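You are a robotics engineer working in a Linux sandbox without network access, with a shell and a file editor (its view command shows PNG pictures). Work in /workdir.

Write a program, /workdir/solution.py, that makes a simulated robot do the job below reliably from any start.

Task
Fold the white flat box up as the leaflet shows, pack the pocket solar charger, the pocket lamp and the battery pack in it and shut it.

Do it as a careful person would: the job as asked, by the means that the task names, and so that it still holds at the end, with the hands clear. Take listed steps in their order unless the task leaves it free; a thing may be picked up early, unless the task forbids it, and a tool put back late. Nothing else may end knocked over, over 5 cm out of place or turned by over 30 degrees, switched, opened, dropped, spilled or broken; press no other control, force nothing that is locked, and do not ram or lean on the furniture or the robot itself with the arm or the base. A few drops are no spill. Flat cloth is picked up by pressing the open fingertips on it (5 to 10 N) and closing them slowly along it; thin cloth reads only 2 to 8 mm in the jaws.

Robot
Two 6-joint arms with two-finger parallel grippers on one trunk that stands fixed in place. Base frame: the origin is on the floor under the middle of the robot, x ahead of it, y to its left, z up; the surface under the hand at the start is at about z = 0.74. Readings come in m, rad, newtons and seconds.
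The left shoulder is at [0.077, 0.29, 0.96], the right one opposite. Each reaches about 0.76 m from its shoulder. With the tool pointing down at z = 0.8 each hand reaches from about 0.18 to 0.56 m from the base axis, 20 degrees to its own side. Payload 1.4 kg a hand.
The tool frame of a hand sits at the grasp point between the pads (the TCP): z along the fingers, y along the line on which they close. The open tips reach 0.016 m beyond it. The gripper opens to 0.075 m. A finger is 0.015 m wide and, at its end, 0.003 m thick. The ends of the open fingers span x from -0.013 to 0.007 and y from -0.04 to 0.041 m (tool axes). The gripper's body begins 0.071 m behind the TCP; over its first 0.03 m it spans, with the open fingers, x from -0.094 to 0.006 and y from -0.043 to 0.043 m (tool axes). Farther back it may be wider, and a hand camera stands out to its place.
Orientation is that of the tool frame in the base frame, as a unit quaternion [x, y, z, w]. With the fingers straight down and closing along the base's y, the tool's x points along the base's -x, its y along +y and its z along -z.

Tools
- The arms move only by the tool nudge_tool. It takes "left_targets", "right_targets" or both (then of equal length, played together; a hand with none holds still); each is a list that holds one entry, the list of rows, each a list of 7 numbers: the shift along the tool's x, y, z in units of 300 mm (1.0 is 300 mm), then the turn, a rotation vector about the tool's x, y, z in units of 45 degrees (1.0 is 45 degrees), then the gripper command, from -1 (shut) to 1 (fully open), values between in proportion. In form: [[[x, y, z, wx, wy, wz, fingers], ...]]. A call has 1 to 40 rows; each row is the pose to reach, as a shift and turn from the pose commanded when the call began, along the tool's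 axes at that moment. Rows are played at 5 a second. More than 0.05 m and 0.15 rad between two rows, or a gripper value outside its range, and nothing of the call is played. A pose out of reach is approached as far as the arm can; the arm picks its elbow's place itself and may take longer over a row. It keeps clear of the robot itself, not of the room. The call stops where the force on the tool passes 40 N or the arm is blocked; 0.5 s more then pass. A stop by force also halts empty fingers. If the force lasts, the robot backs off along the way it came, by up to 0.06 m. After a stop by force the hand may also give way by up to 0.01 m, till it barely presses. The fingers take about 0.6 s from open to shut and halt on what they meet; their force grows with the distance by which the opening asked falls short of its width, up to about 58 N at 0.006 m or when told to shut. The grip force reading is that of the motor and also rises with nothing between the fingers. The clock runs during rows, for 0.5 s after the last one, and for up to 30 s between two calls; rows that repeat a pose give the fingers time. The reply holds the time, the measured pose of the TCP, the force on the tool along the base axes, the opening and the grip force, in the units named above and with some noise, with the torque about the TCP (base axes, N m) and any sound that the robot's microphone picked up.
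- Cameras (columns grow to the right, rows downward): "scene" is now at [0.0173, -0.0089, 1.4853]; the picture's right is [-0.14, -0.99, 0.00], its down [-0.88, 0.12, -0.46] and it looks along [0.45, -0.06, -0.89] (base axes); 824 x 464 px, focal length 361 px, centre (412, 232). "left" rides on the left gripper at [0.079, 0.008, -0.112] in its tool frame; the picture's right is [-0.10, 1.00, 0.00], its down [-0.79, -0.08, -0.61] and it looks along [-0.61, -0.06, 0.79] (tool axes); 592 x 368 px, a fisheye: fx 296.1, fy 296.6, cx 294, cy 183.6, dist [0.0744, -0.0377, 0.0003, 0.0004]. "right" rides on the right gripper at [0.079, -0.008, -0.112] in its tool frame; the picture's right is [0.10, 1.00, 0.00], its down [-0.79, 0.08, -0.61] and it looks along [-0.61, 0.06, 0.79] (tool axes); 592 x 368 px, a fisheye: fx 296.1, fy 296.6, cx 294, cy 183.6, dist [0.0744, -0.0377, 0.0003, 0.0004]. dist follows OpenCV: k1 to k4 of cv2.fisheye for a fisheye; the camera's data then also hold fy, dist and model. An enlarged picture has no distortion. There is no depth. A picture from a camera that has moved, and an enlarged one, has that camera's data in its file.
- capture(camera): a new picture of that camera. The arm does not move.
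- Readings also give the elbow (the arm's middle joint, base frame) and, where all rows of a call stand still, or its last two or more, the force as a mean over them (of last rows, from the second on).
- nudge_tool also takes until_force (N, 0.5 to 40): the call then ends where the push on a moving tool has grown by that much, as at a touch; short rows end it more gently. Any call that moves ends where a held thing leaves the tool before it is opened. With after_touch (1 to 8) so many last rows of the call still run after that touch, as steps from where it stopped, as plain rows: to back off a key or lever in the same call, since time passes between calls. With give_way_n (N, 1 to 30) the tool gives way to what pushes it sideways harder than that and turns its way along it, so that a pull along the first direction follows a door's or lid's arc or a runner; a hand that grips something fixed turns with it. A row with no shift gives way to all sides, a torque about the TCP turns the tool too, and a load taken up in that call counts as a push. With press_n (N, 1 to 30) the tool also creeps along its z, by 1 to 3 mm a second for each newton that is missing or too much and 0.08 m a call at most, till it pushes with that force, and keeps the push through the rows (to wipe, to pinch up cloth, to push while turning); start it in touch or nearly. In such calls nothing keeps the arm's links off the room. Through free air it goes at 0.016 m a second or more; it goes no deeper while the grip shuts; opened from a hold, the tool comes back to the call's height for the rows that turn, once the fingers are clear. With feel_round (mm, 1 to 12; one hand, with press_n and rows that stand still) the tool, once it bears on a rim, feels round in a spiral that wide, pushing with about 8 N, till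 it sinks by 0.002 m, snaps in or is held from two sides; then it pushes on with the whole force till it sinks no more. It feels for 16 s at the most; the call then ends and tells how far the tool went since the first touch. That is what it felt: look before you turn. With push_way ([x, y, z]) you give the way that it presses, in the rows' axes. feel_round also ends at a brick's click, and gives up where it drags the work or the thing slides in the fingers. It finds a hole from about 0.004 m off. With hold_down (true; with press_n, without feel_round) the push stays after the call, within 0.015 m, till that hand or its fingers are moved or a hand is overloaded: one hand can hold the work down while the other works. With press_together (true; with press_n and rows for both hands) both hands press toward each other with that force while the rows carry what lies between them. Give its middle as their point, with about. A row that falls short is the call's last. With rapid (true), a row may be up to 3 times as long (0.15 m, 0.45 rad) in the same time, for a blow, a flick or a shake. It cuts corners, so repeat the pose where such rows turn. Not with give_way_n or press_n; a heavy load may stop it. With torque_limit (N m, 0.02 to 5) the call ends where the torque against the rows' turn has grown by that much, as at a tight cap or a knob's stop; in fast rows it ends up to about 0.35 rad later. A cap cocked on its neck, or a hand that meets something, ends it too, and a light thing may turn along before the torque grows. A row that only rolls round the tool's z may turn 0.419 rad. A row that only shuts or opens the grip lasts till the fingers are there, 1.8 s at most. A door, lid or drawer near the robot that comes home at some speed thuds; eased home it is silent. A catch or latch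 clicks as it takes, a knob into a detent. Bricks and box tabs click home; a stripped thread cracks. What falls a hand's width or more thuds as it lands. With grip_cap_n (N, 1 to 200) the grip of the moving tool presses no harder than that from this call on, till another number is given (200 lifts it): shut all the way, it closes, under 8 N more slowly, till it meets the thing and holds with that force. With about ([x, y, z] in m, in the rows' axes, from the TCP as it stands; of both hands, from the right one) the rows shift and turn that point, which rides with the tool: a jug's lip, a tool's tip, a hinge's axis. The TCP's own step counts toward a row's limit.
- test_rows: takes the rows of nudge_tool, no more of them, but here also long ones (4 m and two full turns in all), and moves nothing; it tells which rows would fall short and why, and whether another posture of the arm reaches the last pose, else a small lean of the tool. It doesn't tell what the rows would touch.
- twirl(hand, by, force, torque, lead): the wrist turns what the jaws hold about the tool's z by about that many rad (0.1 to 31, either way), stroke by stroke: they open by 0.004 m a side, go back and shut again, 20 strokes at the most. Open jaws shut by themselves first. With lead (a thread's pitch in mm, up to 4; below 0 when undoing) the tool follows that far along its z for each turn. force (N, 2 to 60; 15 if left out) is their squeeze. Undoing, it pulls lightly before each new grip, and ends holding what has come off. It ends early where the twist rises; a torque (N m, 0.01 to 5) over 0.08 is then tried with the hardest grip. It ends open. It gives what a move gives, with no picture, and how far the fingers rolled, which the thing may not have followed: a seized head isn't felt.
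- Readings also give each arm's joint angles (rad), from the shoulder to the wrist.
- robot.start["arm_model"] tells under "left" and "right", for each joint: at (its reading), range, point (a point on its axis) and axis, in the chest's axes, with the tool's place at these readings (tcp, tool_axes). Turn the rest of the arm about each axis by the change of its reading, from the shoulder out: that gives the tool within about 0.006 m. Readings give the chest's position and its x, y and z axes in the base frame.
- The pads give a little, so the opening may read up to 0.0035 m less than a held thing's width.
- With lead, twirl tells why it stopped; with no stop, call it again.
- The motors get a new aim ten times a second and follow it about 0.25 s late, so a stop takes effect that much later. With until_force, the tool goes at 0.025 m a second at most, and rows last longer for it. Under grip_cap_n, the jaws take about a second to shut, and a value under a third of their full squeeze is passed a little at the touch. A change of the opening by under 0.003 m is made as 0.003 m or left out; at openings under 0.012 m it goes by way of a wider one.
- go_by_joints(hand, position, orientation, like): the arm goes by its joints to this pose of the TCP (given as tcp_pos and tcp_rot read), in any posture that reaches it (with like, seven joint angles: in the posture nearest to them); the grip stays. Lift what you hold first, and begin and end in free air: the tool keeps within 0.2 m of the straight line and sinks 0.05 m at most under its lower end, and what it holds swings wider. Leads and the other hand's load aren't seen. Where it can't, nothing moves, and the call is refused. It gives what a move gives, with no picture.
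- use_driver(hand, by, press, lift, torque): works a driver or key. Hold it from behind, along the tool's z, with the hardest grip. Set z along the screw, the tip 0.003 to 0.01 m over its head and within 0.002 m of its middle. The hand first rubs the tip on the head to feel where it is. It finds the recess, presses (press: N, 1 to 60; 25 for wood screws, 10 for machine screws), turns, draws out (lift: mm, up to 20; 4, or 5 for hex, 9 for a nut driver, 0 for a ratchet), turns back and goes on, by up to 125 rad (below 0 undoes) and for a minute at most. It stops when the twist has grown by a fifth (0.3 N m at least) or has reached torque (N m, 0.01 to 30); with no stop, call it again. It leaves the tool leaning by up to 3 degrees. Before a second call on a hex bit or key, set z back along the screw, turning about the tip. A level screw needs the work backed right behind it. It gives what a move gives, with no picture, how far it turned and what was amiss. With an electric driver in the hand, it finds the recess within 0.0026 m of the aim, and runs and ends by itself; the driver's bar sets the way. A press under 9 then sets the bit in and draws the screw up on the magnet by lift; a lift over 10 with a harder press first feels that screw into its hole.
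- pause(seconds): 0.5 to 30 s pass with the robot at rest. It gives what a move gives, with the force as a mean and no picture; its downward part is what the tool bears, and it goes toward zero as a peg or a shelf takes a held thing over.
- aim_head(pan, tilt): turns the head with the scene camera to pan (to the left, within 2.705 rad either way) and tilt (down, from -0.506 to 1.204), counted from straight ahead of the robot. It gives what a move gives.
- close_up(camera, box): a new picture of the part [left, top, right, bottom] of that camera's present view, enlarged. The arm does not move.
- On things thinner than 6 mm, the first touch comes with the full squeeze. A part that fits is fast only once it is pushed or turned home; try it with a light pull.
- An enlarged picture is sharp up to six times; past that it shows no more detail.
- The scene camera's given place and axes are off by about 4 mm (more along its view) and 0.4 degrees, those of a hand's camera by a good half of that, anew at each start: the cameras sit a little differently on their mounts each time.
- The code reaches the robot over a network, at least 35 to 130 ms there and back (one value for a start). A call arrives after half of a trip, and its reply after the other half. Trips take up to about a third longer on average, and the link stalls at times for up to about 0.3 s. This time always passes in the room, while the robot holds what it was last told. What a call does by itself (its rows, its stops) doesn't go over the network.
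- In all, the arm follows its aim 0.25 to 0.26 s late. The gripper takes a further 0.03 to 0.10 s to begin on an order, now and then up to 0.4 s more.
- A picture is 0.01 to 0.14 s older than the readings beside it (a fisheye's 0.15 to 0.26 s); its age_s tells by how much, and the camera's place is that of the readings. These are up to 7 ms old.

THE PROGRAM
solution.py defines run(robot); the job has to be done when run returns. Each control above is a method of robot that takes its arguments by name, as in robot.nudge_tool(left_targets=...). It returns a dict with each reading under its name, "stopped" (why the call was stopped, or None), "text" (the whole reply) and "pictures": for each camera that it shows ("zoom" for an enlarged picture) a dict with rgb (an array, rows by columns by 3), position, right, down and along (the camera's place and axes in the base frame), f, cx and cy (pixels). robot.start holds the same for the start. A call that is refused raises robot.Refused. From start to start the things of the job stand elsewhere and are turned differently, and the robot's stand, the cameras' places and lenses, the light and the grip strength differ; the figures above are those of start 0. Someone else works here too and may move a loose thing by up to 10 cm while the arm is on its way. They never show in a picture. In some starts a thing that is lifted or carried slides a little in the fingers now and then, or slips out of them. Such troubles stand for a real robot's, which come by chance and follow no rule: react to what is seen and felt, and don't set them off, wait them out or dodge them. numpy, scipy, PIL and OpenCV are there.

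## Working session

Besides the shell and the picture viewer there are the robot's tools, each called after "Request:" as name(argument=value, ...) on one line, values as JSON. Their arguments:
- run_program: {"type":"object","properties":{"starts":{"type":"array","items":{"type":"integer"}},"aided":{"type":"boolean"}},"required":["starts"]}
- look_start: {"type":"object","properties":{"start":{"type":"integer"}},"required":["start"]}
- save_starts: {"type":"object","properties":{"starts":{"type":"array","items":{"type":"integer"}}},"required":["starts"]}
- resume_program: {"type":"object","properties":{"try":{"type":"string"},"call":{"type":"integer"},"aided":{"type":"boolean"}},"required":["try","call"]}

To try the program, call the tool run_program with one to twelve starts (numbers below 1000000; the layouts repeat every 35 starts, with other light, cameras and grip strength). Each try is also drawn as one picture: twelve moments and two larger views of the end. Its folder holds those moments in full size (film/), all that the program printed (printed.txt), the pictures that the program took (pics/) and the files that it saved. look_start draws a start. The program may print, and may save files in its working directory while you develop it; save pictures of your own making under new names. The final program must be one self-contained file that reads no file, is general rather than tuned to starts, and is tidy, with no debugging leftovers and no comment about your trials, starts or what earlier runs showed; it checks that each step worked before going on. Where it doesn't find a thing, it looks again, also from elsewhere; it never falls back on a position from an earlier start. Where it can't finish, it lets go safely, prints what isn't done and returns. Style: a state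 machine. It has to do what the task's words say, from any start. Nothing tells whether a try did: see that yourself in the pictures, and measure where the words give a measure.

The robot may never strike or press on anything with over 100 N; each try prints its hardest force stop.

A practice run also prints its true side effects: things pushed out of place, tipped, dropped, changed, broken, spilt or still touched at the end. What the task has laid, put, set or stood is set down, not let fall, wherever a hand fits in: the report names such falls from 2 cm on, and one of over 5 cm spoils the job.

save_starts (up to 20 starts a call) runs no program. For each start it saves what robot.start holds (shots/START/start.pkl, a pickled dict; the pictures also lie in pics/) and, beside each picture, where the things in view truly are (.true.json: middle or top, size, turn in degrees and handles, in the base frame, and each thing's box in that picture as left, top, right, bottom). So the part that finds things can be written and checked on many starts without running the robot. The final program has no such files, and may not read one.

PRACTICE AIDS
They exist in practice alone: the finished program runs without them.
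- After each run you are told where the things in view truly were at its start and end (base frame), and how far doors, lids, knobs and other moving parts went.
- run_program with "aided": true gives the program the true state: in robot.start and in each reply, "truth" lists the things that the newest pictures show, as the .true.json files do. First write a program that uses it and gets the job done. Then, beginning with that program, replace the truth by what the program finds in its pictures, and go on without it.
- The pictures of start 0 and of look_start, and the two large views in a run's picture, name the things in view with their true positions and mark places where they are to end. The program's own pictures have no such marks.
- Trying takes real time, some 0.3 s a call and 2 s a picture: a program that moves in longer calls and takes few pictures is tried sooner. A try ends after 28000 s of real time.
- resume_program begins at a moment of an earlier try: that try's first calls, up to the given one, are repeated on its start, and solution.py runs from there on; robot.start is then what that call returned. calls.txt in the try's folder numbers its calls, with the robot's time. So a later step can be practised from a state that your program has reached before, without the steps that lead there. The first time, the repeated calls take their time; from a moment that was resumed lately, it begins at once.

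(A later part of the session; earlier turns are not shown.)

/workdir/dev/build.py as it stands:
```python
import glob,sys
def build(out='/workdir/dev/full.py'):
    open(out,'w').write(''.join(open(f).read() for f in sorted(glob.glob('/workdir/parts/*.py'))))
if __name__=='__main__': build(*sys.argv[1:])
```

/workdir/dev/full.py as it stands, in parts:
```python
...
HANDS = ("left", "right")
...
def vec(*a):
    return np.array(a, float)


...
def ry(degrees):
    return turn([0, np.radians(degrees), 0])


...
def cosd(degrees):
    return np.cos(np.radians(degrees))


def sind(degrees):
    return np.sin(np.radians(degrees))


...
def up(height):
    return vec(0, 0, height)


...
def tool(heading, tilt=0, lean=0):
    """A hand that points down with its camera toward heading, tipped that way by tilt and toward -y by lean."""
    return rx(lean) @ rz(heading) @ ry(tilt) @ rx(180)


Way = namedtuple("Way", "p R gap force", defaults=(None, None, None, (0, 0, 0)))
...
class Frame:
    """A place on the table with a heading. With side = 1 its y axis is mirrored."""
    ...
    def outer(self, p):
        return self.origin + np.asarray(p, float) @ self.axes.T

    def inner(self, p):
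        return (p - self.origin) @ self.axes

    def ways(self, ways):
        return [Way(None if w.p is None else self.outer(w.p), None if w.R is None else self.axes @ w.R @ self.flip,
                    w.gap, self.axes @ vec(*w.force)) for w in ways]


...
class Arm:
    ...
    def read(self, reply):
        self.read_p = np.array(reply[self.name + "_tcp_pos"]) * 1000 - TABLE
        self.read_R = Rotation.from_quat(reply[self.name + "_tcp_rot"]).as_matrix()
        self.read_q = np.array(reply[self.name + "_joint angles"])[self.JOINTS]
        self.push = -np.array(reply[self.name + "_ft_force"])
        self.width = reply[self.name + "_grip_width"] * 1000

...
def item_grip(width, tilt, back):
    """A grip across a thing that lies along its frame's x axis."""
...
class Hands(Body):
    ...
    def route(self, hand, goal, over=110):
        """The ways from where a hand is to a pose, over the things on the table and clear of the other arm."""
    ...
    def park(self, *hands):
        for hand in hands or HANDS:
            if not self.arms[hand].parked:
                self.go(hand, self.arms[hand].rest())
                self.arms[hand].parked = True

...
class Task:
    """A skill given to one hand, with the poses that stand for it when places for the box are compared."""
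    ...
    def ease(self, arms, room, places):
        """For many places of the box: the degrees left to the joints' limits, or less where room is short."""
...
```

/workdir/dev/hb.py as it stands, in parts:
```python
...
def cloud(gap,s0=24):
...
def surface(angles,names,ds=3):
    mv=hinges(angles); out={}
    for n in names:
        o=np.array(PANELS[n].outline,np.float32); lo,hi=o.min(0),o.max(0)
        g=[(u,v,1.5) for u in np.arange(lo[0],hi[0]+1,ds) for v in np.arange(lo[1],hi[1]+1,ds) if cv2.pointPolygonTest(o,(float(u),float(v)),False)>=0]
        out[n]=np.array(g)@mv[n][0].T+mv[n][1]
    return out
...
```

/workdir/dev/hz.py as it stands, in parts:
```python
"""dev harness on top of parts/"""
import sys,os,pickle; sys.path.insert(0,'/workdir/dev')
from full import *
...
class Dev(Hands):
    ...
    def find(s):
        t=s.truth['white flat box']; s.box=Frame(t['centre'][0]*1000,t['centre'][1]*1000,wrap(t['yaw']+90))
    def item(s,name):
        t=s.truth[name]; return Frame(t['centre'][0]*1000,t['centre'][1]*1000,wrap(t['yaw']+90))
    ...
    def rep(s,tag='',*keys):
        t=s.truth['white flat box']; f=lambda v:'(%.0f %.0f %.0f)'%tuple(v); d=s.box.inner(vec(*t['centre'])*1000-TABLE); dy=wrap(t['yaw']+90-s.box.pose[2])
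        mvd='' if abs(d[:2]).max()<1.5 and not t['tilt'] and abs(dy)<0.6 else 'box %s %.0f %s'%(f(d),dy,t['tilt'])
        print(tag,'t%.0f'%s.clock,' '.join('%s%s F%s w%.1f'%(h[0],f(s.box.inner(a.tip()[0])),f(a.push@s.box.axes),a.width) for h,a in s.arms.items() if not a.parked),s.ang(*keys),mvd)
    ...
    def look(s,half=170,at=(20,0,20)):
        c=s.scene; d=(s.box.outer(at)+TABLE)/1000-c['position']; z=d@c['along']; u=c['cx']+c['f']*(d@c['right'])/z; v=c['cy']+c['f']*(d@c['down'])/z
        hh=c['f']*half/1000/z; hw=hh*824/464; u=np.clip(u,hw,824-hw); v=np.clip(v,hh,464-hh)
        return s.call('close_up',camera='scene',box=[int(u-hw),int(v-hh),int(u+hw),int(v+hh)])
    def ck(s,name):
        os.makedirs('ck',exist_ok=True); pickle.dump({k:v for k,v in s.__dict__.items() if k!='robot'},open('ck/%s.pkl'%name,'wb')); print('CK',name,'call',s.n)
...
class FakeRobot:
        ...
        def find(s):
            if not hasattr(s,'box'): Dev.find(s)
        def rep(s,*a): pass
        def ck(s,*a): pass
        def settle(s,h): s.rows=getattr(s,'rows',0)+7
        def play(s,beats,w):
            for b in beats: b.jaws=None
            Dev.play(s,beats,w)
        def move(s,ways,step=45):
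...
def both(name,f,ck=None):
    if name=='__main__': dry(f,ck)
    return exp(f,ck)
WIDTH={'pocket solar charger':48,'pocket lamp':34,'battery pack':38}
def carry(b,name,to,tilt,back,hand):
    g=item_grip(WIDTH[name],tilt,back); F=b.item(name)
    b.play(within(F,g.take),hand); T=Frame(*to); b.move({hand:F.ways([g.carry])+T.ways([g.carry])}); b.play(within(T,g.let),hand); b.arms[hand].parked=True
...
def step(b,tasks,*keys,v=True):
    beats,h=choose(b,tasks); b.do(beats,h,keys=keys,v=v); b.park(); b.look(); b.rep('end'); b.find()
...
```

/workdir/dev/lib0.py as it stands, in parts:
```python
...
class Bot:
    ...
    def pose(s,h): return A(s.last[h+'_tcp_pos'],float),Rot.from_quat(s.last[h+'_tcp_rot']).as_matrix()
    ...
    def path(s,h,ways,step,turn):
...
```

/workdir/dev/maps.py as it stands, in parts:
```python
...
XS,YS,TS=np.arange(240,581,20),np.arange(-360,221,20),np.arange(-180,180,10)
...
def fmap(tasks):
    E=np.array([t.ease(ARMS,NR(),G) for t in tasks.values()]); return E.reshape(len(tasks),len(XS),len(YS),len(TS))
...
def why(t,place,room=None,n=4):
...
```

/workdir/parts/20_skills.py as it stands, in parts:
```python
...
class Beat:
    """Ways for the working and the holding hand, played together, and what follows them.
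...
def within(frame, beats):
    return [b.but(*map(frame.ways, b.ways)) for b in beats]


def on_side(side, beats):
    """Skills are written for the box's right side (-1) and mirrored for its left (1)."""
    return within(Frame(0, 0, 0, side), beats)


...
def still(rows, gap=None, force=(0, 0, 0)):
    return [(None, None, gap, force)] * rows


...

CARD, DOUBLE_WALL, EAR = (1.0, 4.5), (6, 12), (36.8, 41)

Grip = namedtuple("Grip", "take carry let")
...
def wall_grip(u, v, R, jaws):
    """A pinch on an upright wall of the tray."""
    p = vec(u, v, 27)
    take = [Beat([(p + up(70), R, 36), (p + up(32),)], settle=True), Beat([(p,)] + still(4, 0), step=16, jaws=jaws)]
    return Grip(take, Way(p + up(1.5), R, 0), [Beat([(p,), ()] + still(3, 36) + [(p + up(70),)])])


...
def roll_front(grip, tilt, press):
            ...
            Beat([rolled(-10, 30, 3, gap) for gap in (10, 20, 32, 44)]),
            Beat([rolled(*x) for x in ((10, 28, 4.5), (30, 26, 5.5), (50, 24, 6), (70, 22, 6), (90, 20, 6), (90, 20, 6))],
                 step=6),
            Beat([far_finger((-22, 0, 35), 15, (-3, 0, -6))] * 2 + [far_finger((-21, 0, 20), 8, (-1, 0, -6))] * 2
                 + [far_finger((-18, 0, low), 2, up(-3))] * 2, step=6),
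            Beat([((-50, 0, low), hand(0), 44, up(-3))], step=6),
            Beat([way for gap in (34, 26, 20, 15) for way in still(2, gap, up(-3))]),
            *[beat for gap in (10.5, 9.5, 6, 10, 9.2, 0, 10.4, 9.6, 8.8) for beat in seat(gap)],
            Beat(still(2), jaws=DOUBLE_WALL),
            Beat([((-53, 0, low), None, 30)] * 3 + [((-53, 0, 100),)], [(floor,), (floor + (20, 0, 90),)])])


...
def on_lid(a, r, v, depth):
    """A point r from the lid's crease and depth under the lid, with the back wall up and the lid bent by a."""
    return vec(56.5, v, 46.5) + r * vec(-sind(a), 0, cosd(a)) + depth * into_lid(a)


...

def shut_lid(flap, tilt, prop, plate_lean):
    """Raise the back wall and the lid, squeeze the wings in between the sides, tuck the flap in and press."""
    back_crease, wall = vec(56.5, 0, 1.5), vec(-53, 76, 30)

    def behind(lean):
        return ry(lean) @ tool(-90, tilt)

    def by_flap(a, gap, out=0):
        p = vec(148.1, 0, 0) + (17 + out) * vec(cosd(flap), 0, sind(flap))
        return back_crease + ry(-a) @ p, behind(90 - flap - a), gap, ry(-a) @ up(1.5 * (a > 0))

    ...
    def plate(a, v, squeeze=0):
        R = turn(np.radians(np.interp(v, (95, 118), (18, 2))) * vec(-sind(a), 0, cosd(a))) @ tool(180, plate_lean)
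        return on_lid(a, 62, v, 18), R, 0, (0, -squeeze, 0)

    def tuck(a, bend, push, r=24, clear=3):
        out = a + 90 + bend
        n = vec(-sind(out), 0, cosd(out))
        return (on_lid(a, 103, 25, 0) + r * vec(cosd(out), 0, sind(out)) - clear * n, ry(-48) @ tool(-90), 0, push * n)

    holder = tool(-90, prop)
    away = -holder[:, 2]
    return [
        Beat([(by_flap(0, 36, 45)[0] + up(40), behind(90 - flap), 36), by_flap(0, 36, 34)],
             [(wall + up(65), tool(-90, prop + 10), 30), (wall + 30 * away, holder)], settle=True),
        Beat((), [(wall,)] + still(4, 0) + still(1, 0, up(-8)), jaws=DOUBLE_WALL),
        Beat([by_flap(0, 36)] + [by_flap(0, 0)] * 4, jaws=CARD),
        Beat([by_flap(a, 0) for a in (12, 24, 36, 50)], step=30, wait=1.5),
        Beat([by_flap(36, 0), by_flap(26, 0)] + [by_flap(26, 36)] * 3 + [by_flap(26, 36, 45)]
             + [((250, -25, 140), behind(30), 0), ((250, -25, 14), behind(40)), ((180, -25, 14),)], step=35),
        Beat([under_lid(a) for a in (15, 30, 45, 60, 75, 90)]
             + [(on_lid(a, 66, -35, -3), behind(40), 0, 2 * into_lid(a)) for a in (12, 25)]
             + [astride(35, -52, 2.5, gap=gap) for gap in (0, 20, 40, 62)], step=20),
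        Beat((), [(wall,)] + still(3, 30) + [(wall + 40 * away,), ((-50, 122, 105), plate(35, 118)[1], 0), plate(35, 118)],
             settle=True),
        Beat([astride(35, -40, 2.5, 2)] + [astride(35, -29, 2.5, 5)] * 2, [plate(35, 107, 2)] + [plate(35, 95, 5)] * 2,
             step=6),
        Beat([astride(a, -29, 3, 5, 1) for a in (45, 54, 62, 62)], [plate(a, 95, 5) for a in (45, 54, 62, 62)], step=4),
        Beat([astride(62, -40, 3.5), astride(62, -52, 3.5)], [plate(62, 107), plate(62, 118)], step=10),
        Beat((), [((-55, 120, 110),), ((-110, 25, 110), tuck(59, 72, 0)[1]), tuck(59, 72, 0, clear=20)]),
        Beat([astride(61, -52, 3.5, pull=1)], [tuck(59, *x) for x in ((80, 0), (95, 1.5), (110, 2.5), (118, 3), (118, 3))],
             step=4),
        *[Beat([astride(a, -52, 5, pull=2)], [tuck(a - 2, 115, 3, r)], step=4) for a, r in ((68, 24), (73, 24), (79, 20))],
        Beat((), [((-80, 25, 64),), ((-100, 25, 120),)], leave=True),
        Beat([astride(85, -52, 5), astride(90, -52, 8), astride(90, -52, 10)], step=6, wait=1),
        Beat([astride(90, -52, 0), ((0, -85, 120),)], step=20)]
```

Request:
resume_program(try="102_start63", call=207, aided=true)

```text
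start 63: the program ran to its end; ended at 664 s after 84 calls; force stops 0; side effects: none; picture: runs/104_start63/film.png
truly, at the start (base frame, m): white flat box middle [0.378, -0.088, 0.741], turned -90.0 degrees; pocket solar charger middle [0.356, 0.105, 0.748], turned 56.0 degrees; white flat box inside top [0.38, -0.088, 0.743], turned -90.0 degrees; pocket lamp middle [0.453, 0.107, 0.749], turned -126.0 degrees; battery pack middle [0.548, 0.113, 0.749], turned -26.0 degrees; white flat box front wall middle [0.299, -0.088, 0.741], turned to -0.0 degrees (shut 90.0, open 0.0); white flat box wall top middle [0.273, -0.088, 0.741], turned to -0.0 degrees (shut 90.0, open 0.0); white flat box inner wall middle [0.248, -0.088, 0.741], turned to -0.0 degrees (shut 90.0, open 0.0); white flat box right front ear middle [0.297, -0.207, 0.741], turned to -0.0 degrees (shut 90.0, open 0.0); white flat box right side middle [0.378, -0.207, 0.741], turned to 0.0 degrees (shut 90.0, open 0.0); white flat box left front ear middle [0.297, 0.031, 0.741], turned to -0.0 degrees (shut 90.0, open 0.0); white flat box back wall middle [0.458, -0.088, 0.741], turned to -0.0 degrees (shut 90.0, open 0.0); white flat box left side middle [0.378, 0.031, 0.741], turned to 0.0 degrees (shut 90.0, open 0.0); white flat box right back ear middle [0.457, -0.207, 0.741], turned to 0.0 degrees (shut 90.0, open 0.0); white flat box left back ear middle [0.457, 0.031, 0.741], turned to 0.0 degrees (shut 90.0, open 0.0); white flat box lid middle [0.532, -0.088, 0.741], turned to -0.0 degrees (shut 90.0, open 0.0)
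truly, at the end (base frame, m): white flat box middle [0.394, -0.019, 0.741], turned -165.0 degrees; pocket solar charger middle [0.319, 0.172, 0.748], turned 90.0 degrees; white flat box inside top [0.395, -0.021, 0.743], turned -165.0 degrees; pocket lamp middle [0.408, 0.175, 0.749], turned -90.0 degrees; battery pack middle [0.554, 0.144, 0.749], turned -38.0 degrees; white flat box right lid wing middle [0.336, -0.196, 0.755], turned to 55.3 degrees (shut 90.0, open 0.0); white flat box lid flap middle [0.447, -0.221, 0.76], turned to 78.3 degrees (shut 90.0, open 0.0); red plug middle [0.277, -0.782, 0.746], turned 0.0 degrees; white flat box lid middle [0.433, -0.168, 0.742], turned to 0.1 degrees (shut 90.0, open 0.0); box leaflet middle [0.644, -0.478, 0.873], turned -90.0 degrees; white flat box right back ear middle [0.339, -0.09, 0.764], turned to 87.5 degrees (shut 90.0, open 0.0); green plug middle [0.307, -0.847, 0.746], turned 0.0 degrees
truly, parts that move: white flat box front wall turns from 90 (shut) to 0 (open) degrees: -0 at the start, -0 to 90.5 on the way, 89.4 at the end; white flat box wall top turns from 90 (shut) to 0 (open) degrees: -0 at the start, -0 to 88.5 on the way, 81 at the end; white flat box inner wall turns from 90 (shut) to 0 (open) degrees: -0 at the start, -0 to 99.1 on the way, 97.9 at the end; white flat box right front ear turns from 90 (shut) to 0 (open) degrees: -0 at the start, -0 to 90 on the way, 89.6 at the end; white flat box right side turns from 90 (shut) to 0 (open) degrees: 0 at the start, 0 to 89.1 on the way, 89 at the end; white flat box left front ear turns from 90 (shut) to 0 (open) degrees: -0 at the start, -0 to -0 on the way, -0 at the end; white flat box back wall turns from 90 (shut) to 0 (open) degrees: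 -0 at the start, -5.5 to 2 on the way, 0 at the end; white flat box left side turns from 90 (shut) to 0 (open) degrees: 0 at the start, 0 to 89.1 on the way, 89 at the end
-1 lid -4 rw 0 lw 100 fl 4 box (5 -10 8) 1 1
 8 t529 l(162 124 98) F(-0 1 2) w30.0 bw -0 lid 0 rw 0 lw 55 fl 1 box (-1 1 2) -2 0
end t0  fw 89 wt 86 iw 93 rfe 90 rs 89 lfe 90 ls 89 rbe 88 lbe 87 lw 55 fl 1 box (-1 1 2) -2 0
grip (0, 'right') 20
hauled t548 r(-51 -61 97) F(-0 -0 1) w35.6 fw 89 wt 84 iw 95 rfe 90 rs 89 lfe 90 ls 89 rbe 88 lbe 87 lw 55 fl 1 box (0 -5 1) 0 0
choose ('right', -60, 90, 28, 180, 20) 20
 0 t563 l(-53 -60 59) F(-0 0 -1) w36.0 bw 0 lid 0 rw 0 lw 55 fl 1 
 1 t566 l(-52 -61 29) F(1 0 -0) w8.6 bw -0 lid -0 rw 0 lw 55 fl 1 
 2 t572 l(-52 -61 57) F(0 1 1) w8.6 r(164 -150 25) F(-0 0 1) w53.6 bw -0 lid -0 rw 0 lw 55 fl 1 box (-1 2 28) 0 0
 3 t574 l(-52 -61 57) F(-1 0 1) w8.6 r(163 -102 27) F(-1 -0 1) w53.6 bw -0 lid -0 rw 0 lw 55 fl 1 
 4 t576 l(-54 -62 56) F(-0 1 1) w8.6 r(163 -100 29) F(1 -1 -1) w2.2 bw -5 lid 1 rw 46 lw 55 fl 1 box (-5 2 26) 1 2
 5 t577 l(-50 -64 34) F(1 0 -2) w8.6 r(169 -100 20) F(0 -0 0) w2.2 bw -0 lid -4 rw 46 lw 55 fl 3 box (0 0 7) 2 1
 6 t586 r(169 -100 20) F(-1 1 -1) w2.0 bw -0 lid -4 rw 47 lw 55 fl 2 box (-0 -2 4) 3 2
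 7 t592 r(169 -82 22) F(1 -0 -2) w2.0 bw -1 lid -3 rw 101 lw 55 fl 3 box (2 6 5) 0 1
 8 t595 r(163 -125 98) F(1 1 -0) w30.0 bw -0 lid -0 rw 56 lw 55 fl 1 box (-1 -2 2) 3 0
end t0  fw 89 wt 83 iw 96 rfe 90 rs 89 lfe 90 ls 89 rbe 88 lbe 87 rw 56 lw 55 fl 1 box (-1 -2 2) 3 0
CK wings call 263
grip (0, 'right') 20
hauled t615 r(-53 -58 101) F(-0 -0 1) w35.6 fw 89 wt 82 iw 97 rfe 90 rs 89 lfe 90 ls 89 rbe 88 lbe 87 rw 55 lw 55 fl 1 box (-1 -2 2) 0 0
choose ('right', -60, -90, 5, 180, 20) 20
 0 t626 l(-53 -59 58) F(-0 -1 0) w35.6 bw -0 lid 0 rw 55 lw 55 fl 1 
 1 t629 l(-53 -60 29) F(0 0 -1) w8.6 bw -0 lid -0 rw 55 lw 55 fl 1 
 2 t635 l(-52 -60 57) F(-0 -0 1) w8.6 r(262 2 27) F(-1 -0 -0) w53.6 bw -0 lid 0 rw 55 lw 55 fl 1 
 3 t636 l(-52 -60 57) F(0 1 -0) w8.6 r(214 2 25) F(-1 -1 -1) w53.6 bw -0 lid -0 rw 55 lw 55 fl 1 
 4 t643 l(-55 -61 57) F(-0 0 0) w8.6 r(211 2 30) F(1 1 -1) w2.2 bw -3 lid 3 rw 55 lw 55 fl 48 box (-3 -2 28) 0 1
 5 t645 l(-55 -62 30) F(1 -0 -3) w8.6 r(211 2 17) F(-0 1 -0) w2.2 bw 0 lid 3 rw 55 lw 55 fl 43 box (-3 -2 3) 0 1
 6 t651 r(211 2 17) F(-0 -0 -1) w2.2 bw 0 lid 3 rw 55 lw 55 fl 43 box (-3 -2 2) 0 0
 7 t657 r(190 1 8) F(-1 1 -0) w2.2 bw -0 lid 0 rw 55 lw 55 fl 139 box (-5 -2 2) -1 0
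 8 t660 r(213 2 101) F(1 1 -1) w30.4 bw 0 lid 0 rw 55 lw 55 fl 78 box (-2 -4 1) 0 0
end t0  fw 89 wt 81 iw 98 rfe 90 rs 89 lfe 90 ls 89 rbe 88 lbe 87 rw 55 lw 55 fl 78 box (-2 -4 1) 0 0
CK flap call 291
```

```bash
cd /workdir; python3 - <<'E'
s=open('parts/20_skills.py').read()
s=s.replace('''CARD, DOUBLE_WALL, EAR = (1.0, 4.5), (6, 12), (36.8, 41)
''','''CARD, DOUBLE_WALL, EAR = (1.0, 4.5), (8.1, 12.5), (36.8, 41)
LIGHTLY = 7.4
''')
s=s.replace('''    p = vec(u, v, 27)
    take = [Beat([(p + up(70), R, 36), (p + up(32),)], settle=True), Beat([(p,)] + still(4, 0), step=16, jaws=jaws)]
    return Grip(take, Way(p + up(1.5), R, 0),''','''    p, shut = vec(u, v, 27), LIGHTLY * (jaws == DOUBLE_WALL)
    take = [Beat([(p + up(70), R, 36), (p + up(32),)], settle=True), Beat([(p,)] + still(4, shut), step=16, jaws=jaws)]
    return Grip(take, Way(p + up(1.5), R, shut),''')
s=s.replace("Beat((), [(wall,)] + still(4, 0) + still(1, 0, up(-8)), jaws=DOUBLE_WALL)","Beat((), [(wall,)] + still(4, LIGHTLY) + still(1, LIGHTLY, up(-8)), jaws=DOUBLE_WALL)")
s=s.replace("Beat(still(2), jaws=DOUBLE_WALL),","Beat(still(1, 9), jaws=DOUBLE_WALL),")
open('parts/20_skills.py','w').write(s)
s=open('dev/hz.py').read()
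s+='''
def shuts(ts=(10,25),prs=(-13,13),pls=(22,35)): return {(s,h,t,pr,pl):(on_side(s,shut_lid(78,t,pr,pl)),h) for s in (-1,1) for h in HANDS for t in ts for pr in prs for pl in pls}
SLOT={'pocket solar charger':-51,'pocket lamp':5,'battery pack':56}
def pack(b,name):
    F=b.item(name); best=None
    for h in HANDS:
        for tilt in (0,10):
            for back in (0,1):
                for flip in (0,180):
                    g=item_grip(WIDTH[name],tilt,back); T=Frame(*b.box.outer((8,SLOT[name],0))[:2],b.box.pose[2]+flip)
                    e=min(Task(g.take,h).ease(b.arms,b.room,F.pose[None])[0],Task(g.take,h).ease(b.arms,b.room,T.pose[None])[0])-tilt/5
                    if best is None or e>best[0]: best=e,h,tilt,back,flip,g,T
    e,h,tilt,back,flip,g,T=best; print('pack',name,best[:5])
    b.play(within(F,g.take),h); b.rep('took'); high=g.carry._replace(p=g.carry.p+up(55))
    b.move({h:F.ways([high])}); b.move({h:b.route(h,T.ways([high])[0],85)}); b.settle([h])
    T.origin[2]=3; b.play(within(T,g.let),h); b.rep('put'); b.arms[h].parked=True
'''
open('dev/hz.py','w').write(s)
E
python3 dev/build.py
cat > solution.py <<'E'
import sys; sys.path.insert(0,'/workdir/dev')
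from hz import *
K=('bw','lid','rw','lw','fl')
def f(b):
    b.find()
    for n in SLOT: pack(b,n)
    b.arms['left'].parked=False; b.park(); b.look(); b.find(); print([b.box.inner(b.item(n).origin).round() for n in SLOT]); b.ck('packed')
    step(b,shuts((25,),(13,),(35,)),*K); b.ck('shut')
run=both(__name__,f,'104_start63:flap')
E
python3 solution.py
```

```text
pack pocket solar charger (np.float64(16.42832531865344), 'left', 0, 0, 180)
pack pocket lamp (np.float64(17.93091690217489), 'left', 10, 1, 0)
pack battery pack (np.float64(5.4675222830535475), 'left', 10, 1, 0)
[array([-204.,  -23.,    0.]), array([-184.,   64.,    0.]), array([-116.,  197.,    0.])]
choose (-1, 'right', 25, 13, 35) 8
  ! call 319 arms 17
  ! call 322 arms 8
  ! call 323 arms 23
  ! call 328 arms 22
  ! call 329 arms 20
  ! call 330 arms 18
dry end 335 seconds 136.4
```

```bash
cd /workdir; sed -i 's/    T.origin\[2\]=3; b.play/    b.play/' dev/hz.py; python3 solution.py | tail -1
```

```text
dry end 335 seconds 136.4
```

Request:
resume_program(try="104_start63", call=291, aided=true)

```text
start 63: the program ran to its end; ended at 808 s after 64 calls; force stops 0; side effects: none; picture: runs/105_start63/film.png
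truly, at the start (base frame, m): white flat box middle [0.378, -0.088, 0.741], turned -90.0 degrees; pocket solar charger middle [0.356, 0.105, 0.748], turned 56.0 degrees; white flat box inside top [0.38, -0.088, 0.743], turned -90.0 degrees; pocket lamp middle [0.453, 0.107, 0.749], turned -126.0 degrees; battery pack middle [0.548, 0.113, 0.749], turned -26.0 degrees; white flat box front wall middle [0.299, -0.088, 0.741], turned to -0.0 degrees (shut 90.0, open 0.0); white flat box wall top middle [0.273, -0.088, 0.741], turned to -0.0 degrees (shut 90.0, open 0.0); white flat box inner wall middle [0.248, -0.088, 0.741], turned to -0.0 degrees (shut 90.0, open 0.0); white flat box right front ear middle [0.297, -0.207, 0.741], turned to -0.0 degrees (shut 90.0, open 0.0); white flat box right side middle [0.378, -0.207, 0.741], turned to 0.0 degrees (shut 90.0, open 0.0); white flat box left front ear middle [0.297, 0.031, 0.741], turned to -0.0 degrees (shut 90.0, open 0.0); white flat box back wall middle [0.458, -0.088, 0.741], turned to -0.0 degrees (shut 90.0, open 0.0); white flat box left side middle [0.378, 0.031, 0.741], turned to 0.0 degrees (shut 90.0, open 0.0); white flat box right back ear middle [0.457, -0.207, 0.741], turned to 0.0 degrees (shut 90.0, open 0.0); white flat box left back ear middle [0.457, 0.031, 0.741], turned to 0.0 degrees (shut 90.0, open 0.0); white flat box lid middle [0.532, -0.088, 0.741], turned to -0.0 degrees (shut 90.0, open 0.0)
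truly, at the end (base frame, m): white flat box middle [0.374, 0.018, 0.741], turned 168.0 degrees; pocket solar charger middle [0.319, 0.015, 0.751], turned -9.0 degrees; white flat box inside top [0.373, 0.016, 0.743], turned 168.0 degrees; pocket lamp middle [0.374, 0.005, 0.752], turned 169.0 degrees; battery pack middle [0.423, -0.004, 0.752], turned 168.0 degrees; red plug middle [0.277, -0.782, 0.746], turned 0.0 degrees; box leaflet middle [0.644, -0.478, 0.873], turned -90.0 degrees; white flat box lid flap middle [0.351, -0.087, 0.884], turned to 71.9 degrees (shut 90.0, open 0.0); white flat box lid middle [0.352, -0.084, 0.824], turned to 20.3 degrees (shut 90.0, open 0.0); green plug middle [0.307, -0.847, 0.746], turned 0.0 degrees; white flat box right lid wing middle [0.255, -0.052, 0.831], turned to 55.2 degrees (shut 90.0, open 0.0); white flat box left lid wing middle [0.454, -0.094, 0.831], turned to 54.8 degrees (shut 90.0, open 0.0); white flat box wall top middle [0.385, 0.07, 0.787], turned to 81.1 degrees (shut 90.0, open 0.0)
truly, parts that move: white flat box front wall turns from 90 (shut) to 0 (open) degrees: -0 at the start, -0 to 90.5 on the way, 89.4 at the end; white flat box wall top turns from 90 (shut) to 0 (open) degrees: -0 at the start, -0 to 88.5 on the way, 81.1 at the end; white flat box inner wall turns from 90 (shut) to 0 (open) degrees: -0 at the start, -0 to 99.2 on the way, 97.9 at the end; white flat box right front ear turns from 90 (shut) to 0 (open) degrees: -0 at the start, -0 to 90 on the way, 89.6 at the end; white flat box right side turns from 90 (shut) to 0 (open) degrees: 0 at the start, 0 to 89.1 on the way, 88.9 at the end; white flat box left front ear turns from 90 (shut) to 0 (open) degrees: -0 at the start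, -0 to -0 on the way, -0 at the end; white flat box back wall turns from 90 (shut) to 0 (open) degrees: -0 at the start, -5.5 to 90.6 on the way, 74.9 at the end; white flat box left side turns from 90 (shut) to 0 (open) degrees: 0 at the start, 0 to 89.1 on the way, 88.9 at the end
t731 l(-0 57 80) F(1 -0 1) w45.4 fw 89 wt 81 iw 98 rfe 90 rs 89 lfe 90 ls 89 rbe 88 lbe 87 rw 55 lw 55 fl 78 
[array([ 11., -53.,   0.]), array([11.,  3.,  0.]), array([ 9., 53.,  0.])]
CK packed call 326
choose (-1, 'right', 25, 13, 35) 8
 0 t749 l(-52 70 60) F(0 0 -0) w30.4 r(214 0 51) F(-0 -0 0) w36.2 bw 0 lid 0 rw 55 lw 55 fl 78 
 1 t752 l(-54 72 25) F(1 3 -7) w9.2 r(214 0 51) F(-0 -0 -1) w36.2 bw 0 lid 0 rw 55 lw 55 fl 78 
 2 t753 l(-54 72 25) F(-1 0 -7) w9.2 r(209 -0 22) F(0 2 -6) w2.0 bw 0 lid -0 rw 55 lw 55 fl 78 
 TEXT right hand out of reach, approached as far as the arm can: row 8 (row 8: the arm would meet the other arm; short by 0.007 m and 0.052 rad)
 3 t757 l(-55 72 25) F(0 -0 -7) w9.2 r(148 0 124) F(-0 0 1) w2.0 bw 35 lid 12 rw 55 lw 55 fl 77 box (0 1 3) 0 2
 4 t762 l(-54 72 25) F(-1 -0 -7) w9.2 r(187 -22 7) F(-3 0 1) w0.0 bw 14 lid 1 rw 55 lw 55 fl 78 
 5 t769 l(-56 71 25) F(-0 -0 -7) w9.6 r(27 -50 111) F(-4 -4 -2) w61.6 bw 91 lid 27 rw 55 lw 55 fl 62 box (-6 -3 2) -3 0
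 6 t775 l(6 117 86) F(-0 -1 -0) w0.0 r(16 -76 102) F(-1 -0 -1) w62.0 bw 87 lid 16 rw 55 lw 55 fl 63 box (-19 -10 1) -15 0
 7 t776 l(1 59 77) F(0 -0 0) w0.0 r(14 -28 116) F(-1 1 -1) w62.0 bw 90 lid 19 rw 55 lw 55 fl 64 box (-22 -12 1) -17 0
 8 t779 l(-23 57 50) F(2 0 1) w0.0 r(-12 -24 100) F(-4 2 -6) w61.8 bw 91 lid 35 rw 55 lw 55 fl 70 box (-31 -14 1) -23 0
 9 t781 l(-12 115 56) F(-1 -1 0) w0.0 r(-2 -77 72) F(-2 -1 -1) w62.0 bw 90 lid 24 rw 55 lw 55 fl 72 box (-31 -14 1) -23 0
 10 t784 l(-66 23 98) F(1 -1 1) w0.0 r(-0 -83 70) F(0 -0 -1) w62.0 bw 90 lid 22 rw 55 lw 55 fl 72 box (-31 -14 1) -23 0
 11 t787 l(-32 23 81) F(1 1 -0) w0.0 r(-3 -91 67) F(-1 1 0) w62.0 bw 90 lid 22 rw 55 lw 55 fl 72 box (-31 -14 1) -23 0
 12 t789 l(-36 26 72) F(0 -0 -1) w0.0 r(-12 -94 57) F(-2 1 -1) w62.0 bw 90 lid 23 rw 55 lw 55 fl 72 box (-40 -11 1) -27 0
 13 t790 l(-36 26 64) F(0 1 -1) w0.0 r(-13 -93 56) F(-1 2 -3) w62.0 bw 91 lid 27 rw 55 lw 55 fl 72 box (-40 -11 1) -27 0
 14 t791 l(-37 25 59) F(1 0 -1) w0.0 r(-12 -91 52) F(-3 3 -4) w62.0 bw 91 lid 32 rw 55 lw 55 fl 72 box (-40 -11 1) -27 0
 15 t796 r(-12 -91 52) F(-4 2 -5) w62.0 bw 91 lid 31 rw 55 lw 55 fl 72 box (-41 -11 1) -27 0
 16 t799 r(-3 -90 40) F(-1 3 -10) w62.0 bw 91 lid 43 rw 55 lw 55 fl 72 box (-41 -11 1) -27 0
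 17 t801 r(8 -86 118) F(-1 0 1) w62.0 bw 75 lid 26 rw 55 lw 55 fl 72 box (-41 -10 1) -27 0
end t0  fw 89 wt 81 iw 98 rfe 90 rs 89 lfe 90 bw 75 ls 89 rbe 88 lbe 88 lid 20 rw 55 lw 55 fl 72 box (-41 -10 1) -27 0
CK shut call 355
```

```bash
cd /workdir; ls runs/105_start63/film; cut -c1-160 runs/081_start63/printed.txt | tail -32; sed -n 316,337p dev/sk.py | cut -c1-250; sed -n 240,243p dev/sk.py | cut -c1-250;  sed -n 293,297p dev/sk.py | cut -c1-250
```

```text
00_472s.png
01_497s.png
02_526s.png
03_554s.png
04_586s.png
05_619s.png
06_619s.png
07_654s.png
08_689s.png
09_725s.png
10_769s.png
11_808s.png
top (189 -2 13) F (-1 1 -3) bw 0 lid -0 fl 139 
rest (209 -0 21) F (-0 -3 -3) bw 0 lid -0 fl 80 
w8.6 (-53 76 33) F (-1 -3 -11) wt 89 
under (192 -3 18) F (-8 1 -2) bw 13 lid -0 fl 71 
up (33 -37 106) F (-2 0 -1) bw 91 lid 16 fl 71 box (-4 -1 2) -1 0
V (8 -80 99) F (1 -2 -0) bw 91 lid 34 fl 71 
by (6 126 86) F (1 2 0) bw 91 lid 34 fl 71 
CK by call 312
in (4 103 89) F (0 -8 -1) bw 90 lid 32 fl 71 box (-6 9 3) -2 1
45 (-8 102 78) F (-0 -5 0) bw 91 lid 40 fl 71 box (-5 8 3) -3 1
54 (-14 102 68) F (1 -5 0) bw 91 lid 46 fl 71 box (-5 8 1) -3 0
62 (-21 101 59) F (2 -5 0) bw 91 lid 53 fl 71 box (-5 8 2) -3 0
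out (-11 -74 75) F (-1 -2 -2) bw 91 lid 55 fl 71 box (-5 7 1) -3 0
CK wings in call 318
80 (-51 24 85) F (1 0 -1) bw 91 lid 57 fl 73 
95 (-47 24 80) F (1 -0 -0) bw 91 lid 58 fl 86 
110 (-41 24 77) F (3 -0 -1) bw 91 lid 58 fl 102 
118 (-37 26 78) F (4 0 0) bw 90 lid 58 fl 112 
68 (-40 25 67) F (3 0 -0) bw 91 lid 66 fl 113 
73 (-42 25 59) F (3 1 -1) bw 91 lid 70 fl 113 
78 (-43 25 55) F (1 -1 0) bw 91 lid 73 fl 113 
away (-81 23 63) F (-0 0 0) bw 91 lid 73 fl 99 
CK tucked call 327
F5 (-11 -83 43) F (-2 1 -2) bw 90 lid 82 fl 96 
F8 (-11 -84 31) F (0 -1 -3) bw 90 lid 92 fl 88 
off (2 -86 120) F (-0 -1 0) bw 90 lid 92 fl 88 
fw 89 wt 88 iw 91 rfe 90 rs 91 lfe 90 bw 90 ls 90 rbe 90 lbe 97 lid 92 rw 88 lw 88 fl 88
CK shut call 334
    for a,F in ((85,5),(90,8)): b.go(h,[wideV(a,-52,F)],step=10); b.rep(h,'F%d'%F,*K)
    b.go(h,[wideV(90,-52,0),((0,-85,120),)],step=15); b.rep(h,'off',*K); leave(b,'left'); park(b,'left'); b.wait(10); b.look(110,(0,0,40)); print(b.ang()); b.ck('shut')
def liftlid3(b,K,top=140):
    h='right'; c=vec(56.5,0,1.5); p=vec(-53,76,30); G=rx(-13)@GRIP; up=-G[:,2]
    q=lambda a0:vec(204.6+17*cosd(a0),0,1.5+17*sind(a0)); w=lambda a,g,a0,F=0:(c+ry(-a)@(q(a0)-c),SS(90-a0-a*.6),g,ry(-a)@vec(0,0,1.2*(a>0)-F))
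    a0=57; b.go(h,[(q(a0)+vec(0,0,40)+45*vec(cosd(a0),0,sind(a0)),SS(90-a0),36),(q(a0)+32*vec(cosd(a0),0,sind(a0)),)]); settle(b,h); b.go(h,[w(0,36,a0),w(0,0,a0),(),(),()])
    b.go(h,[w(0,0,a,2) for a in (75,90,105,120,top,top)]); b.wait(2); b.rep(h,'top',*K); a0=80; b.go(h,[w(0,0,a,1) for a in (120,100,a0)]); b.rep(h,'rest',*K); b.find()
    b.go('left',[(p+up*70,G,28),(p+up*30,)]); settle(b,'left'); b.go('left',[(p,),(p,None,0),(),(),(),(p,G,0,(0,0,-8))]); b.rep('left','w%.1f'%b.arms['left'].width,'wt')
    b.go(h,[w(a,0,a0) for a in (12,24,36,50,50,50,50,36,24,24)]+[w(24,36,a0)]*3+[(w(24,36,a0)[0]+vec(0,0,45),),((250,0,130),SS(30),0),((245,0,25),SS(40)),((175,0,20),)],step=30); b.rep(h,'under',*K)
    b.go(h,[back(a,v=-25) for a in (15,30,45,60,75,90)]+[(LP(a,66,-35,-3),SS(40),0,EN(a)*2) for a in (12,25)],step=20); b.rep(h,'up',*K); b.find()
    b.go(h,[wideV(35,-52,2.5,g=g) for g in (0,20,40,62)],step=20); b.rep(h,'V',*K)
    b.go('left',[(p,),(None,None,28),(),(),(p+up*40,),((-50,135,110),plate(35,0)[1],0),plate(35,125)]); settle(b,'left'); b.rep('left','by',*K); b.find(); b.ck('by')
def tuck4(b,K,s=24):
    h='right'; R=ry(-48)@rz(90)@DOWN; d=lambda a:vec(cosd(a),0,sind(a))
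    def flap(a,th,F,off=3,s=s): n=d(a+th+180); return (vec(56.5,25,46.5)+103*d(a+90)+s*d(a+90+th)-n*off,R,0,n*F)
    b.go('left',[((-60,130,120),),((-110,25,110),R,0),flap(59,72,0,20,24)])
    for th,F in ((80,0),(95,1.5),(110,2.5),(118,3)): b.move(left=b.box.ways([flap(59,th,F)]),right=b.box.ways([wideV(61,-52,3.5,fu=-F/3)]),step=5); b.rep('left',th,*K)
    for a,r in ((68,s),(73,s),(78,20)):
        b.move(step=5,right=b.box.ways([wideV(a,-52,5,fu=-2)]),left=b.box.ways([flap(a-2,115,3,s=r)])); b.rep('left',a,*K)
    b.go('left',[((-80,25,64),)]); b.rep('left','away',*K); b.ck('tucked')
    for a,F in ((85,5),(90,8)): b.go(h,[wideV(a,-52,F)],step=10); b.rep(h,'F%d'%F,*K)
    b.go(h,[wideV(90,-52,0),((0,-85,120),)],step=15); b.rep(h,'off',*K); leave(b,'left'); park(b,'left'); b.wait(10); b.look(110,(0,0,40)); print(b.ang()); b.ck('shut')
def wideV(a,vi,F=2,Fv=0,g=62,roll=18,r=66,fu=0):
    R=turn(-ER(a)*np.radians(roll))@ry(55-.6*a)@rz(180)@DOWN; e=R[:,1]*np.sign(-R[1,1])
    return (LP(a,r,vi,-3)+e*g/2,R,g,EN(a)*F+vec(fu,Fv,0))
def plate(a,v,Fv=0,F=0,roll=12): return (LP(a,62,v,18),turn(ER(a)*np.radians(roll))@ry(-10)@GRIP,0,EN(a)*F+vec(0,-Fv,0))
def wingsin2(b,K):
    h='right'; two=lambda r,l,**kw:b.move(right=b.box.ways(r),left=b.box.ways(l),**kw)
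    two([wideV(35,-40,2.5,2),wideV(35,-29,2.5,5),wideV(35,-29,2.5,5)],[plate(35,107,2),plate(35,95,5),plate(35,95,5)],step=6); b.rep('left','in',*K); b.look(110,(0,0,40))
    for a in (45,54,62): two([wideV(a,-29,3,5,fu=-1)],[plate(a,95,5,.5)],step=6); b.rep('left',a,*K)
    two([wideV(62,-40,3.5),wideV(62,-52,3.5)],[plate(62,107),plate(62,125)],step=10); b.rep(h,'out',*K); b.find(); b.ck('wings in')
```

```bash
cd /workdir; python3 - <<'E'
import cv2
im=cv2.imread('runs/105_start63/film/10_769s.png'); print(im.shape)
h,w=im.shape[:2]
c=im[int(h*.2):int(h*.65),int(w*.25):int(w*.65)]; cv2.imwrite('pics/a.png',cv2.resize(c,None,fx=3.5,fy=3.5,interpolation=cv2.INTER_CUBIC))
E
```

```text
(400, 640, 3)
```

View /workdir/pics/a.png

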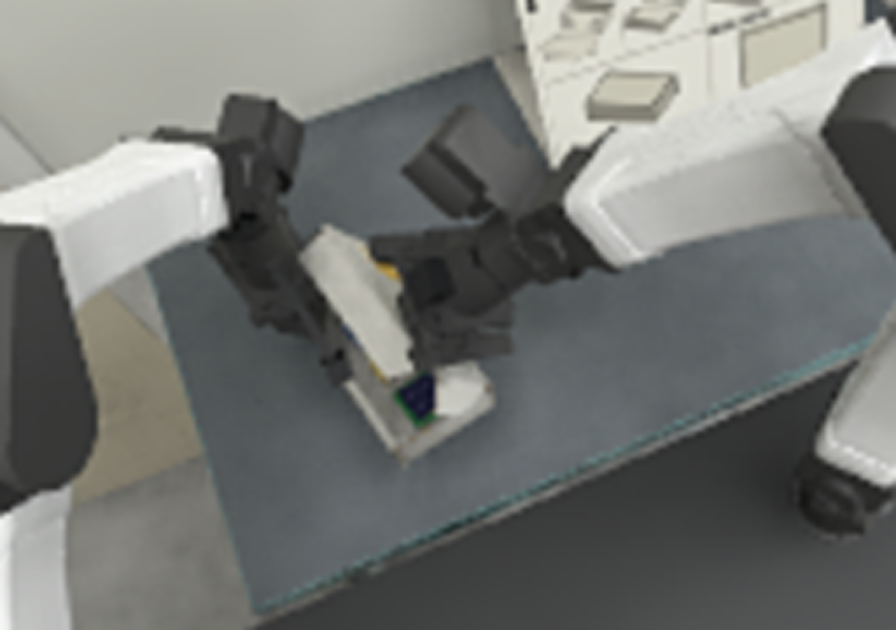

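```bash
cd /workdir/dev; cat > h2.py <<'E'
from hb import *
LID=['lid','flap','left wing','right wing']
def lidcheck(p,R,gap=9):
    c=cloud(gap,0)@R.T+p; t=cKDTree(c); out=[]
    for a in (0,15,25,36,42):
        A=dict(A3,**{'back wall':90,'lid':a,'flap':78,'left wing':55,'right wing':55})
        out.append(round(min(t.query(s)[0].min() for s in surface(A,LID).values())))
    return out
for v in (76,):
  for hd,t in ((-90,13),(-90,0),(-90,-6),(-90,-13),(-90,-20),(90,28),(90,38),(90,45)): print(v,hd,t,lidcheck(vec(-53,v,30),tool(hd,t)))
from maps import *
def T(t,pr,pl,s=-1,h='right'): return Task(on_side(s,shut_lid(78,t,pr,pl)),h)
for k in ((10,-13,22),(25,-13,35),(25,-6,35),(18,-13,30)):
    E=fmap({0:T(*k)})[0]; ok=E>3; i=np.unravel_index(E.argmax(),E.shape); print(k,ok.sum(),E.max().round(),XS[i[0]],YS[i[1]],TS[i[2]],XS[ok.any((1,2))],YS[ok.any((0,2))],TS[ok.any((0,1))])
for pl in ((400,0,-70),(460,0,-70),(460,-100,-70),(460,0,-90),(340,0,-70)): print(pl); why(T(25,-13,35),pl,n=5)
E
python3 h2.py
```

```text
76 -90 13 [32, 4, 1, 1, 0]
76 -90 0 [33, 5, 3, 1, 1]
76 -90 -6 [34, 9, 4, 1, 1]
76 -90 -13 [37, 17, 6, 5, 2]
76 -90 -20 [37, 17, 6, 5, 5]
76 90 28 [31, 4, 1, 0, 1]
76 90 38 [31, 4, 4, 1, 1]
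76 90 45 [31, 8, 8, 1, 2]
(10, -13, 22) 13 10.0 380 40 -70 [360 380 400] [ 0 20 40 60 80] [-80 -70 -60]
(25, -13, 35) 69 13.0 400 60 -60 [360 380 400 420 440] [-80 -60 -40 -20   0  20  40  60  80 100 120 140 160] [-90 -80 -70 -60 -50]
(25, -6, 35) 112 13.0 400 0 -60 [360 380 400 420 440] [-100  -80  -60  -40  -20    0   20   40   60   80  100  120  140  160] [-90 -80 -70 -60 -50]
(18, -13, 30) 43 12.0 400 60 -60 [360 380 400 420] [-80 -60 -40 -20   0  20  40  60  80 100 120] [-80 -70 -60]
(400, 0, -70)
    -6 joint left [-53.  83.  59.] [22. 77. 23. 90. 81. 41.]
    1 joint left [-53.  76.  30.] [22. 73. 37. 80. 81. 42.]
    9 joint left [-53.  76.  95.] [25. 56. 51. 74. 88. 45.]
    13 arms [-10. -81.  53.] [-41.  25.  56.]
    19 arms [ -5. -81.  72.] [-36.  25.  76.]
(460, 0, -70)
    -10 joint left [-53.  76.  95.] [22. 76. 14. 92. 88. 42.]
    -10 joint left [-53.  83.  59.] [20. 82. 14. 94. 82. 39.]
    -10 joint left [-53.  76.  30.] [20. 85. 14. 91. 82. 39.]
    8 joint left [  6. 118.  87.] [ 22.  60.  50.  45.  65. -40.]
    9 joint left [  6. 107.  87.] [ 23.  58.  53.  44.  65. -32.]
(460, -100, -70)
    -10 joint left [-53.  76.  95.] [31. 77. 14. 91. 88. 51.]
    -10 joint left [-53.  83.  59.] [29. 82. 14. 92. 80. 48.]
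    -10 joint left [-53.  76.  30.] [29. 85. 14. 90. 80. 48.]
    -10 joint left [  6. 118.  87.] [ 31.  78.  14.  59.  69. -31.]
    -10 joint left [  6. 107.  87.] [ 32.  78.  14.  59.  69. -23.]
(460, 0, -90)
    -10 joint left [-53.  76.  95.] [25. 77. 14. 92. 89. 25.]
    -10 joint left [-53.  83.  59.] [24. 83. 14. 96. 85. 23.]
    -10 joint left [-53.  76.  30.] [24. 85. 14. 93. 85. 23.]
    -10 joint left [-50. 122. 105.] [ 19.  76.  14.  78.  57. -65.]
    -10 joint left [  6. 118.  87.] [ 25.  78.  14.  72.  59. -59.]
(340, 0, -70)
    -8 room right [-10. -81.  53.] [ -0.   0. -10.]
    10 room right [ -5. -81.  72.] [-3.9  0.  -4.6]
    13 arms [-10. -81.  53.] [-41.  25.  56.]
    17 joint left [-53.  83.  59.] [25. 54. 68. 68. 81. 44.]
    18 room right [  0. -85. 120.] [0. 0. 0.]
```

```bash
cd /workdir; python3 - <<'E'
s=open('parts/20_skills.py').read()
s=s.replace('''def shut_lid(flap, tilt, prop, plate_lean):''','''def shut_lid(flap, tilt, front_tilt, plate_lean):''')
s=s.replace("back_crease, wall = vec(56.5, 0, 1.5), vec(-53, 76, 30)","back_crease, wall, front = vec(56.5, 0, 1.5), vec(-51, 10, 36), ry(-48) @ tool(-90, front_tilt)")
s=s.replace("return (on_lid(a, 103, 25, 0) + r * vec(cosd(out), 0, sind(out)) - clear * n, ry(-48) @ tool(-90), 0, push * n)","return on_lid(a, 103, 25, 0) + r * vec(cosd(out), 0, sind(out)) - clear * n, front, 0, push * n")
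s=s.replace('''    holder = tool(-90, prop)
    away = -holder[:, 2]
''','''    away = vec(-0.5, 0, 0.85)
''')
s=s.replace('''             [(wall + up(65), tool(-90, prop + 10), 30), (wall + 30 * away, holder)], settle=True),
        Beat((), [(wall,)] + still(4, LIGHTLY) + still(1, LIGHTLY, up(-8)), jaws=DOUBLE_WALL),
''','''             [(wall + 75 * away, front, 22), (wall + 24 * away,)], settle=True),
        Beat((), [(wall,), (wall, None, None, (3, 0, -10))], step=6),
''')
s=s.replace('''Beat((), [(wall,)] + still(3, 30) + [(wall + 40 * away,), ((-50, 122, 105), plate(35, 118)[1], 0), plate(35, 118)],''','''Beat((), [(wall,), (wall + 40 * away,), ((-85, 70, 90), None, 0), ((-50, 124, 100), plate(35, 118)[1]), plate(35, 118)],''')
s=s.replace("((-110, 25, 110), tuck(59, 72, 0)[1])","((-110, 25, 110), front)")
open('parts/20_skills.py','w').write(s)
E
python3 dev/build.py; cd dev; cat > h2.py <<'E'
from maps import *
def T(t,pr,pl,s=-1,h='right'): return Task(on_side(s,shut_lid(78,t,pr,pl)),h)
for k in ((10,0,22),(25,0,35),(25,15,35),(25,15,48),(10,15,35),(25,-10,22)):
    E=fmap({0:T(*k)})[0]; ok=E>3; i=np.unravel_index(E.argmax(),E.shape); print(k,ok.sum(),E.max().round(),XS[i[0]],YS[i[1]],TS[i[2]],XS[ok.any((1,2))],YS[ok.any((0,2))][[0,-1]],TS[ok.any((0,1))])
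for pl in ((400,0,-70),(460,0,-70),(460,-100,-70),(460,0,-90),(340,0,-70),(400,0,-40)): print(pl); why(T(25,0,35),pl,n=4)
E
python3 h2.py
```

```text
(10, 0, 22) 35 13.0 400 20 -70 [360 380 400 420] [-60  80] [-90 -80 -70 -60]
(25, 0, 35) 206 13.0 380 0 -90 [360 380 400 420 440 460 480] [-160  160] [-90 -80 -70 -60 -50]Traceback (most recent call last):
  File "/workdir/dev/h2.py", line 4, in <module>
    E=fmap({0:T(*k)})[0]; ok=E>3; i=np.unravel_index(E.argmax(),E.shape); print(k,ok.sum(),E.max().round(),XS[i[0]],YS[i[1]],TS[i[2]],XS[ok.any((1,2))],YS[ok.any((0,2))][[0,-1]],TS[ok.any((0,1))])
                                                                                                                                                        ~~~~~~~~~~~~~~~~~^^^^^^^^
IndexError: index 0 is out of bounds for axis 0 with size 0
```

```bash
cd /workdir/dev; sed -i 's/((10,0,22),(25,0,35),(25,15,35),(25,15,48),(10,15,35),(25,-10,22))/((25,0,35),(25,0,48),(25,-10,35),(25,6,35),(35,0,45),(15,0,35))/; s/; i=np.unravel/\n    if not ok.any(): print(k); why(T(*k),(400,0,-70)); continue\n    i=np.unravel/' h2.py; python3 h2.py
```

```text
(25, 0, 35) 206 13.0 380 0 -90 [360 380 400 420 440 460 480] [-160  160] [-90 -80 -70 -60 -50]
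(25, 0, 48) 296 13.0 380 -80 -90 [360 380 400 420 440 460 480 500 520] [-220  160] [-90 -80 -70 -60 -50]
(25, -10, 35) 204 20.0 400 60 -80 [360 380 400 420 440 460 480] [-160  160] [-90 -80 -70 -60 -50]
(25, 6, 35) 206 7.0 380 20 -60 [360 380 400 420 440 460 480] [-160  160] [-90 -80 -70 -60 -50]
(35, 0, 45) 392 13.0 400 -20 -90 [360 380 400 420 440 460 480 500 520] [-220  220] [-90 -80 -70 -60 -50]
(15, 0, 35) 120 13.0 380 0 -90 [360 380 400 420 440 460] [-160  100] [-90 -80 -70 -60]
(400, 0, -70)
    13 arms [-10. -81.  53.] [-41.  25.  56.]
    19 arms [ -5. -81.  72.] [-36.  25.  76.]
    20 room right [-10. -81.  53.] [ -0.   0. -10.]
    22 joint left [  6. 118.  87.] [ 25.  44.  79.  31.  66. -37.]
(460, 0, -70)
    8 joint left [  6. 118.  87.] [ 22.  60.  50.  45.  65. -40.]
    9 joint left [  6. 107.  87.] [ 23.  58.  53.  44.  65. -32.]
    9 joint left [-4. 95. 68.] [ 21.  61.  52.  47.  59. -28.]
    9 joint left [ -7. 107.  60.] [ 21.  62.  52.  45.  61. -37.]
(460, -100, -70)
    -10 joint left [  6. 118.  87.] [ 31.  78.  14.  59.  69. -31.]
    -10 joint left [  6. 107.  87.] [ 32.  78.  14.  59.  69. -23.]
    -10 joint left [ 6. 95. 87.] [ 32.  78.  14.  59.  69. -14.]
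    -10 joint left [-4. 95. 68.] [ 30.  81.  14.  60.  63. -19.]
(460, 0, -90)
    -10 joint left [-50. 124. 100.] [ 19.  76.  14.  77.  57. -65.]
    -10 joint left [  6. 118.  87.] [ 25.  78.  14.  72.  59. -59.]
    -10 joint left [  6. 107.  87.] [ 25.  78.  14.  72.  59. -51.]
    -10 joint left [ 6. 95. 87.] [ 25.  78.  14.  72.  59. -42.]
(340, 0, -70)
    -8 room right [-10. -81.  53.] [ -0.   0. -10.]
    5 room left [-51.  10.  36.] [  3.   0. -10.]
    10 room right [ -5. -81.  72.] [-3.9  0.  -4.6]
    13 arms [-10. -81.  53.] [-41.  25.  56.]
(400, 0, -40)
    -10 joint right [250. -25. 140.] [  3.  74.  14.  95.  52. -41.]
    -10 joint right [250. -25.  14.] [  2.  89.  14.  90.  45. -44.]
    -10 joint right [180. -25.  14.] [  7.  89.  14.  85.  44. -37.]
    -1 joint right [164. -25.  25.] [  8.  79.  32.  75.  44. -36.]
```

```bash
cd /workdir; cat > solution.py <<'E'
import sys; sys.path.insert(0,'/workdir/dev')
from hz import *
K=('bw','lid','fl')
def f(b):
    b.find()
    step(b,shuts((30,),(-8,),(46,)),*K); b.ck('shut')
run=both(__name__,f,'105_start63:packed')
E
python3 solution.py
```

```text
choose (-1, 'right', 30, -8, 46) 19
  ! call 336 arms 22
dry end 348 seconds 65.2
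```

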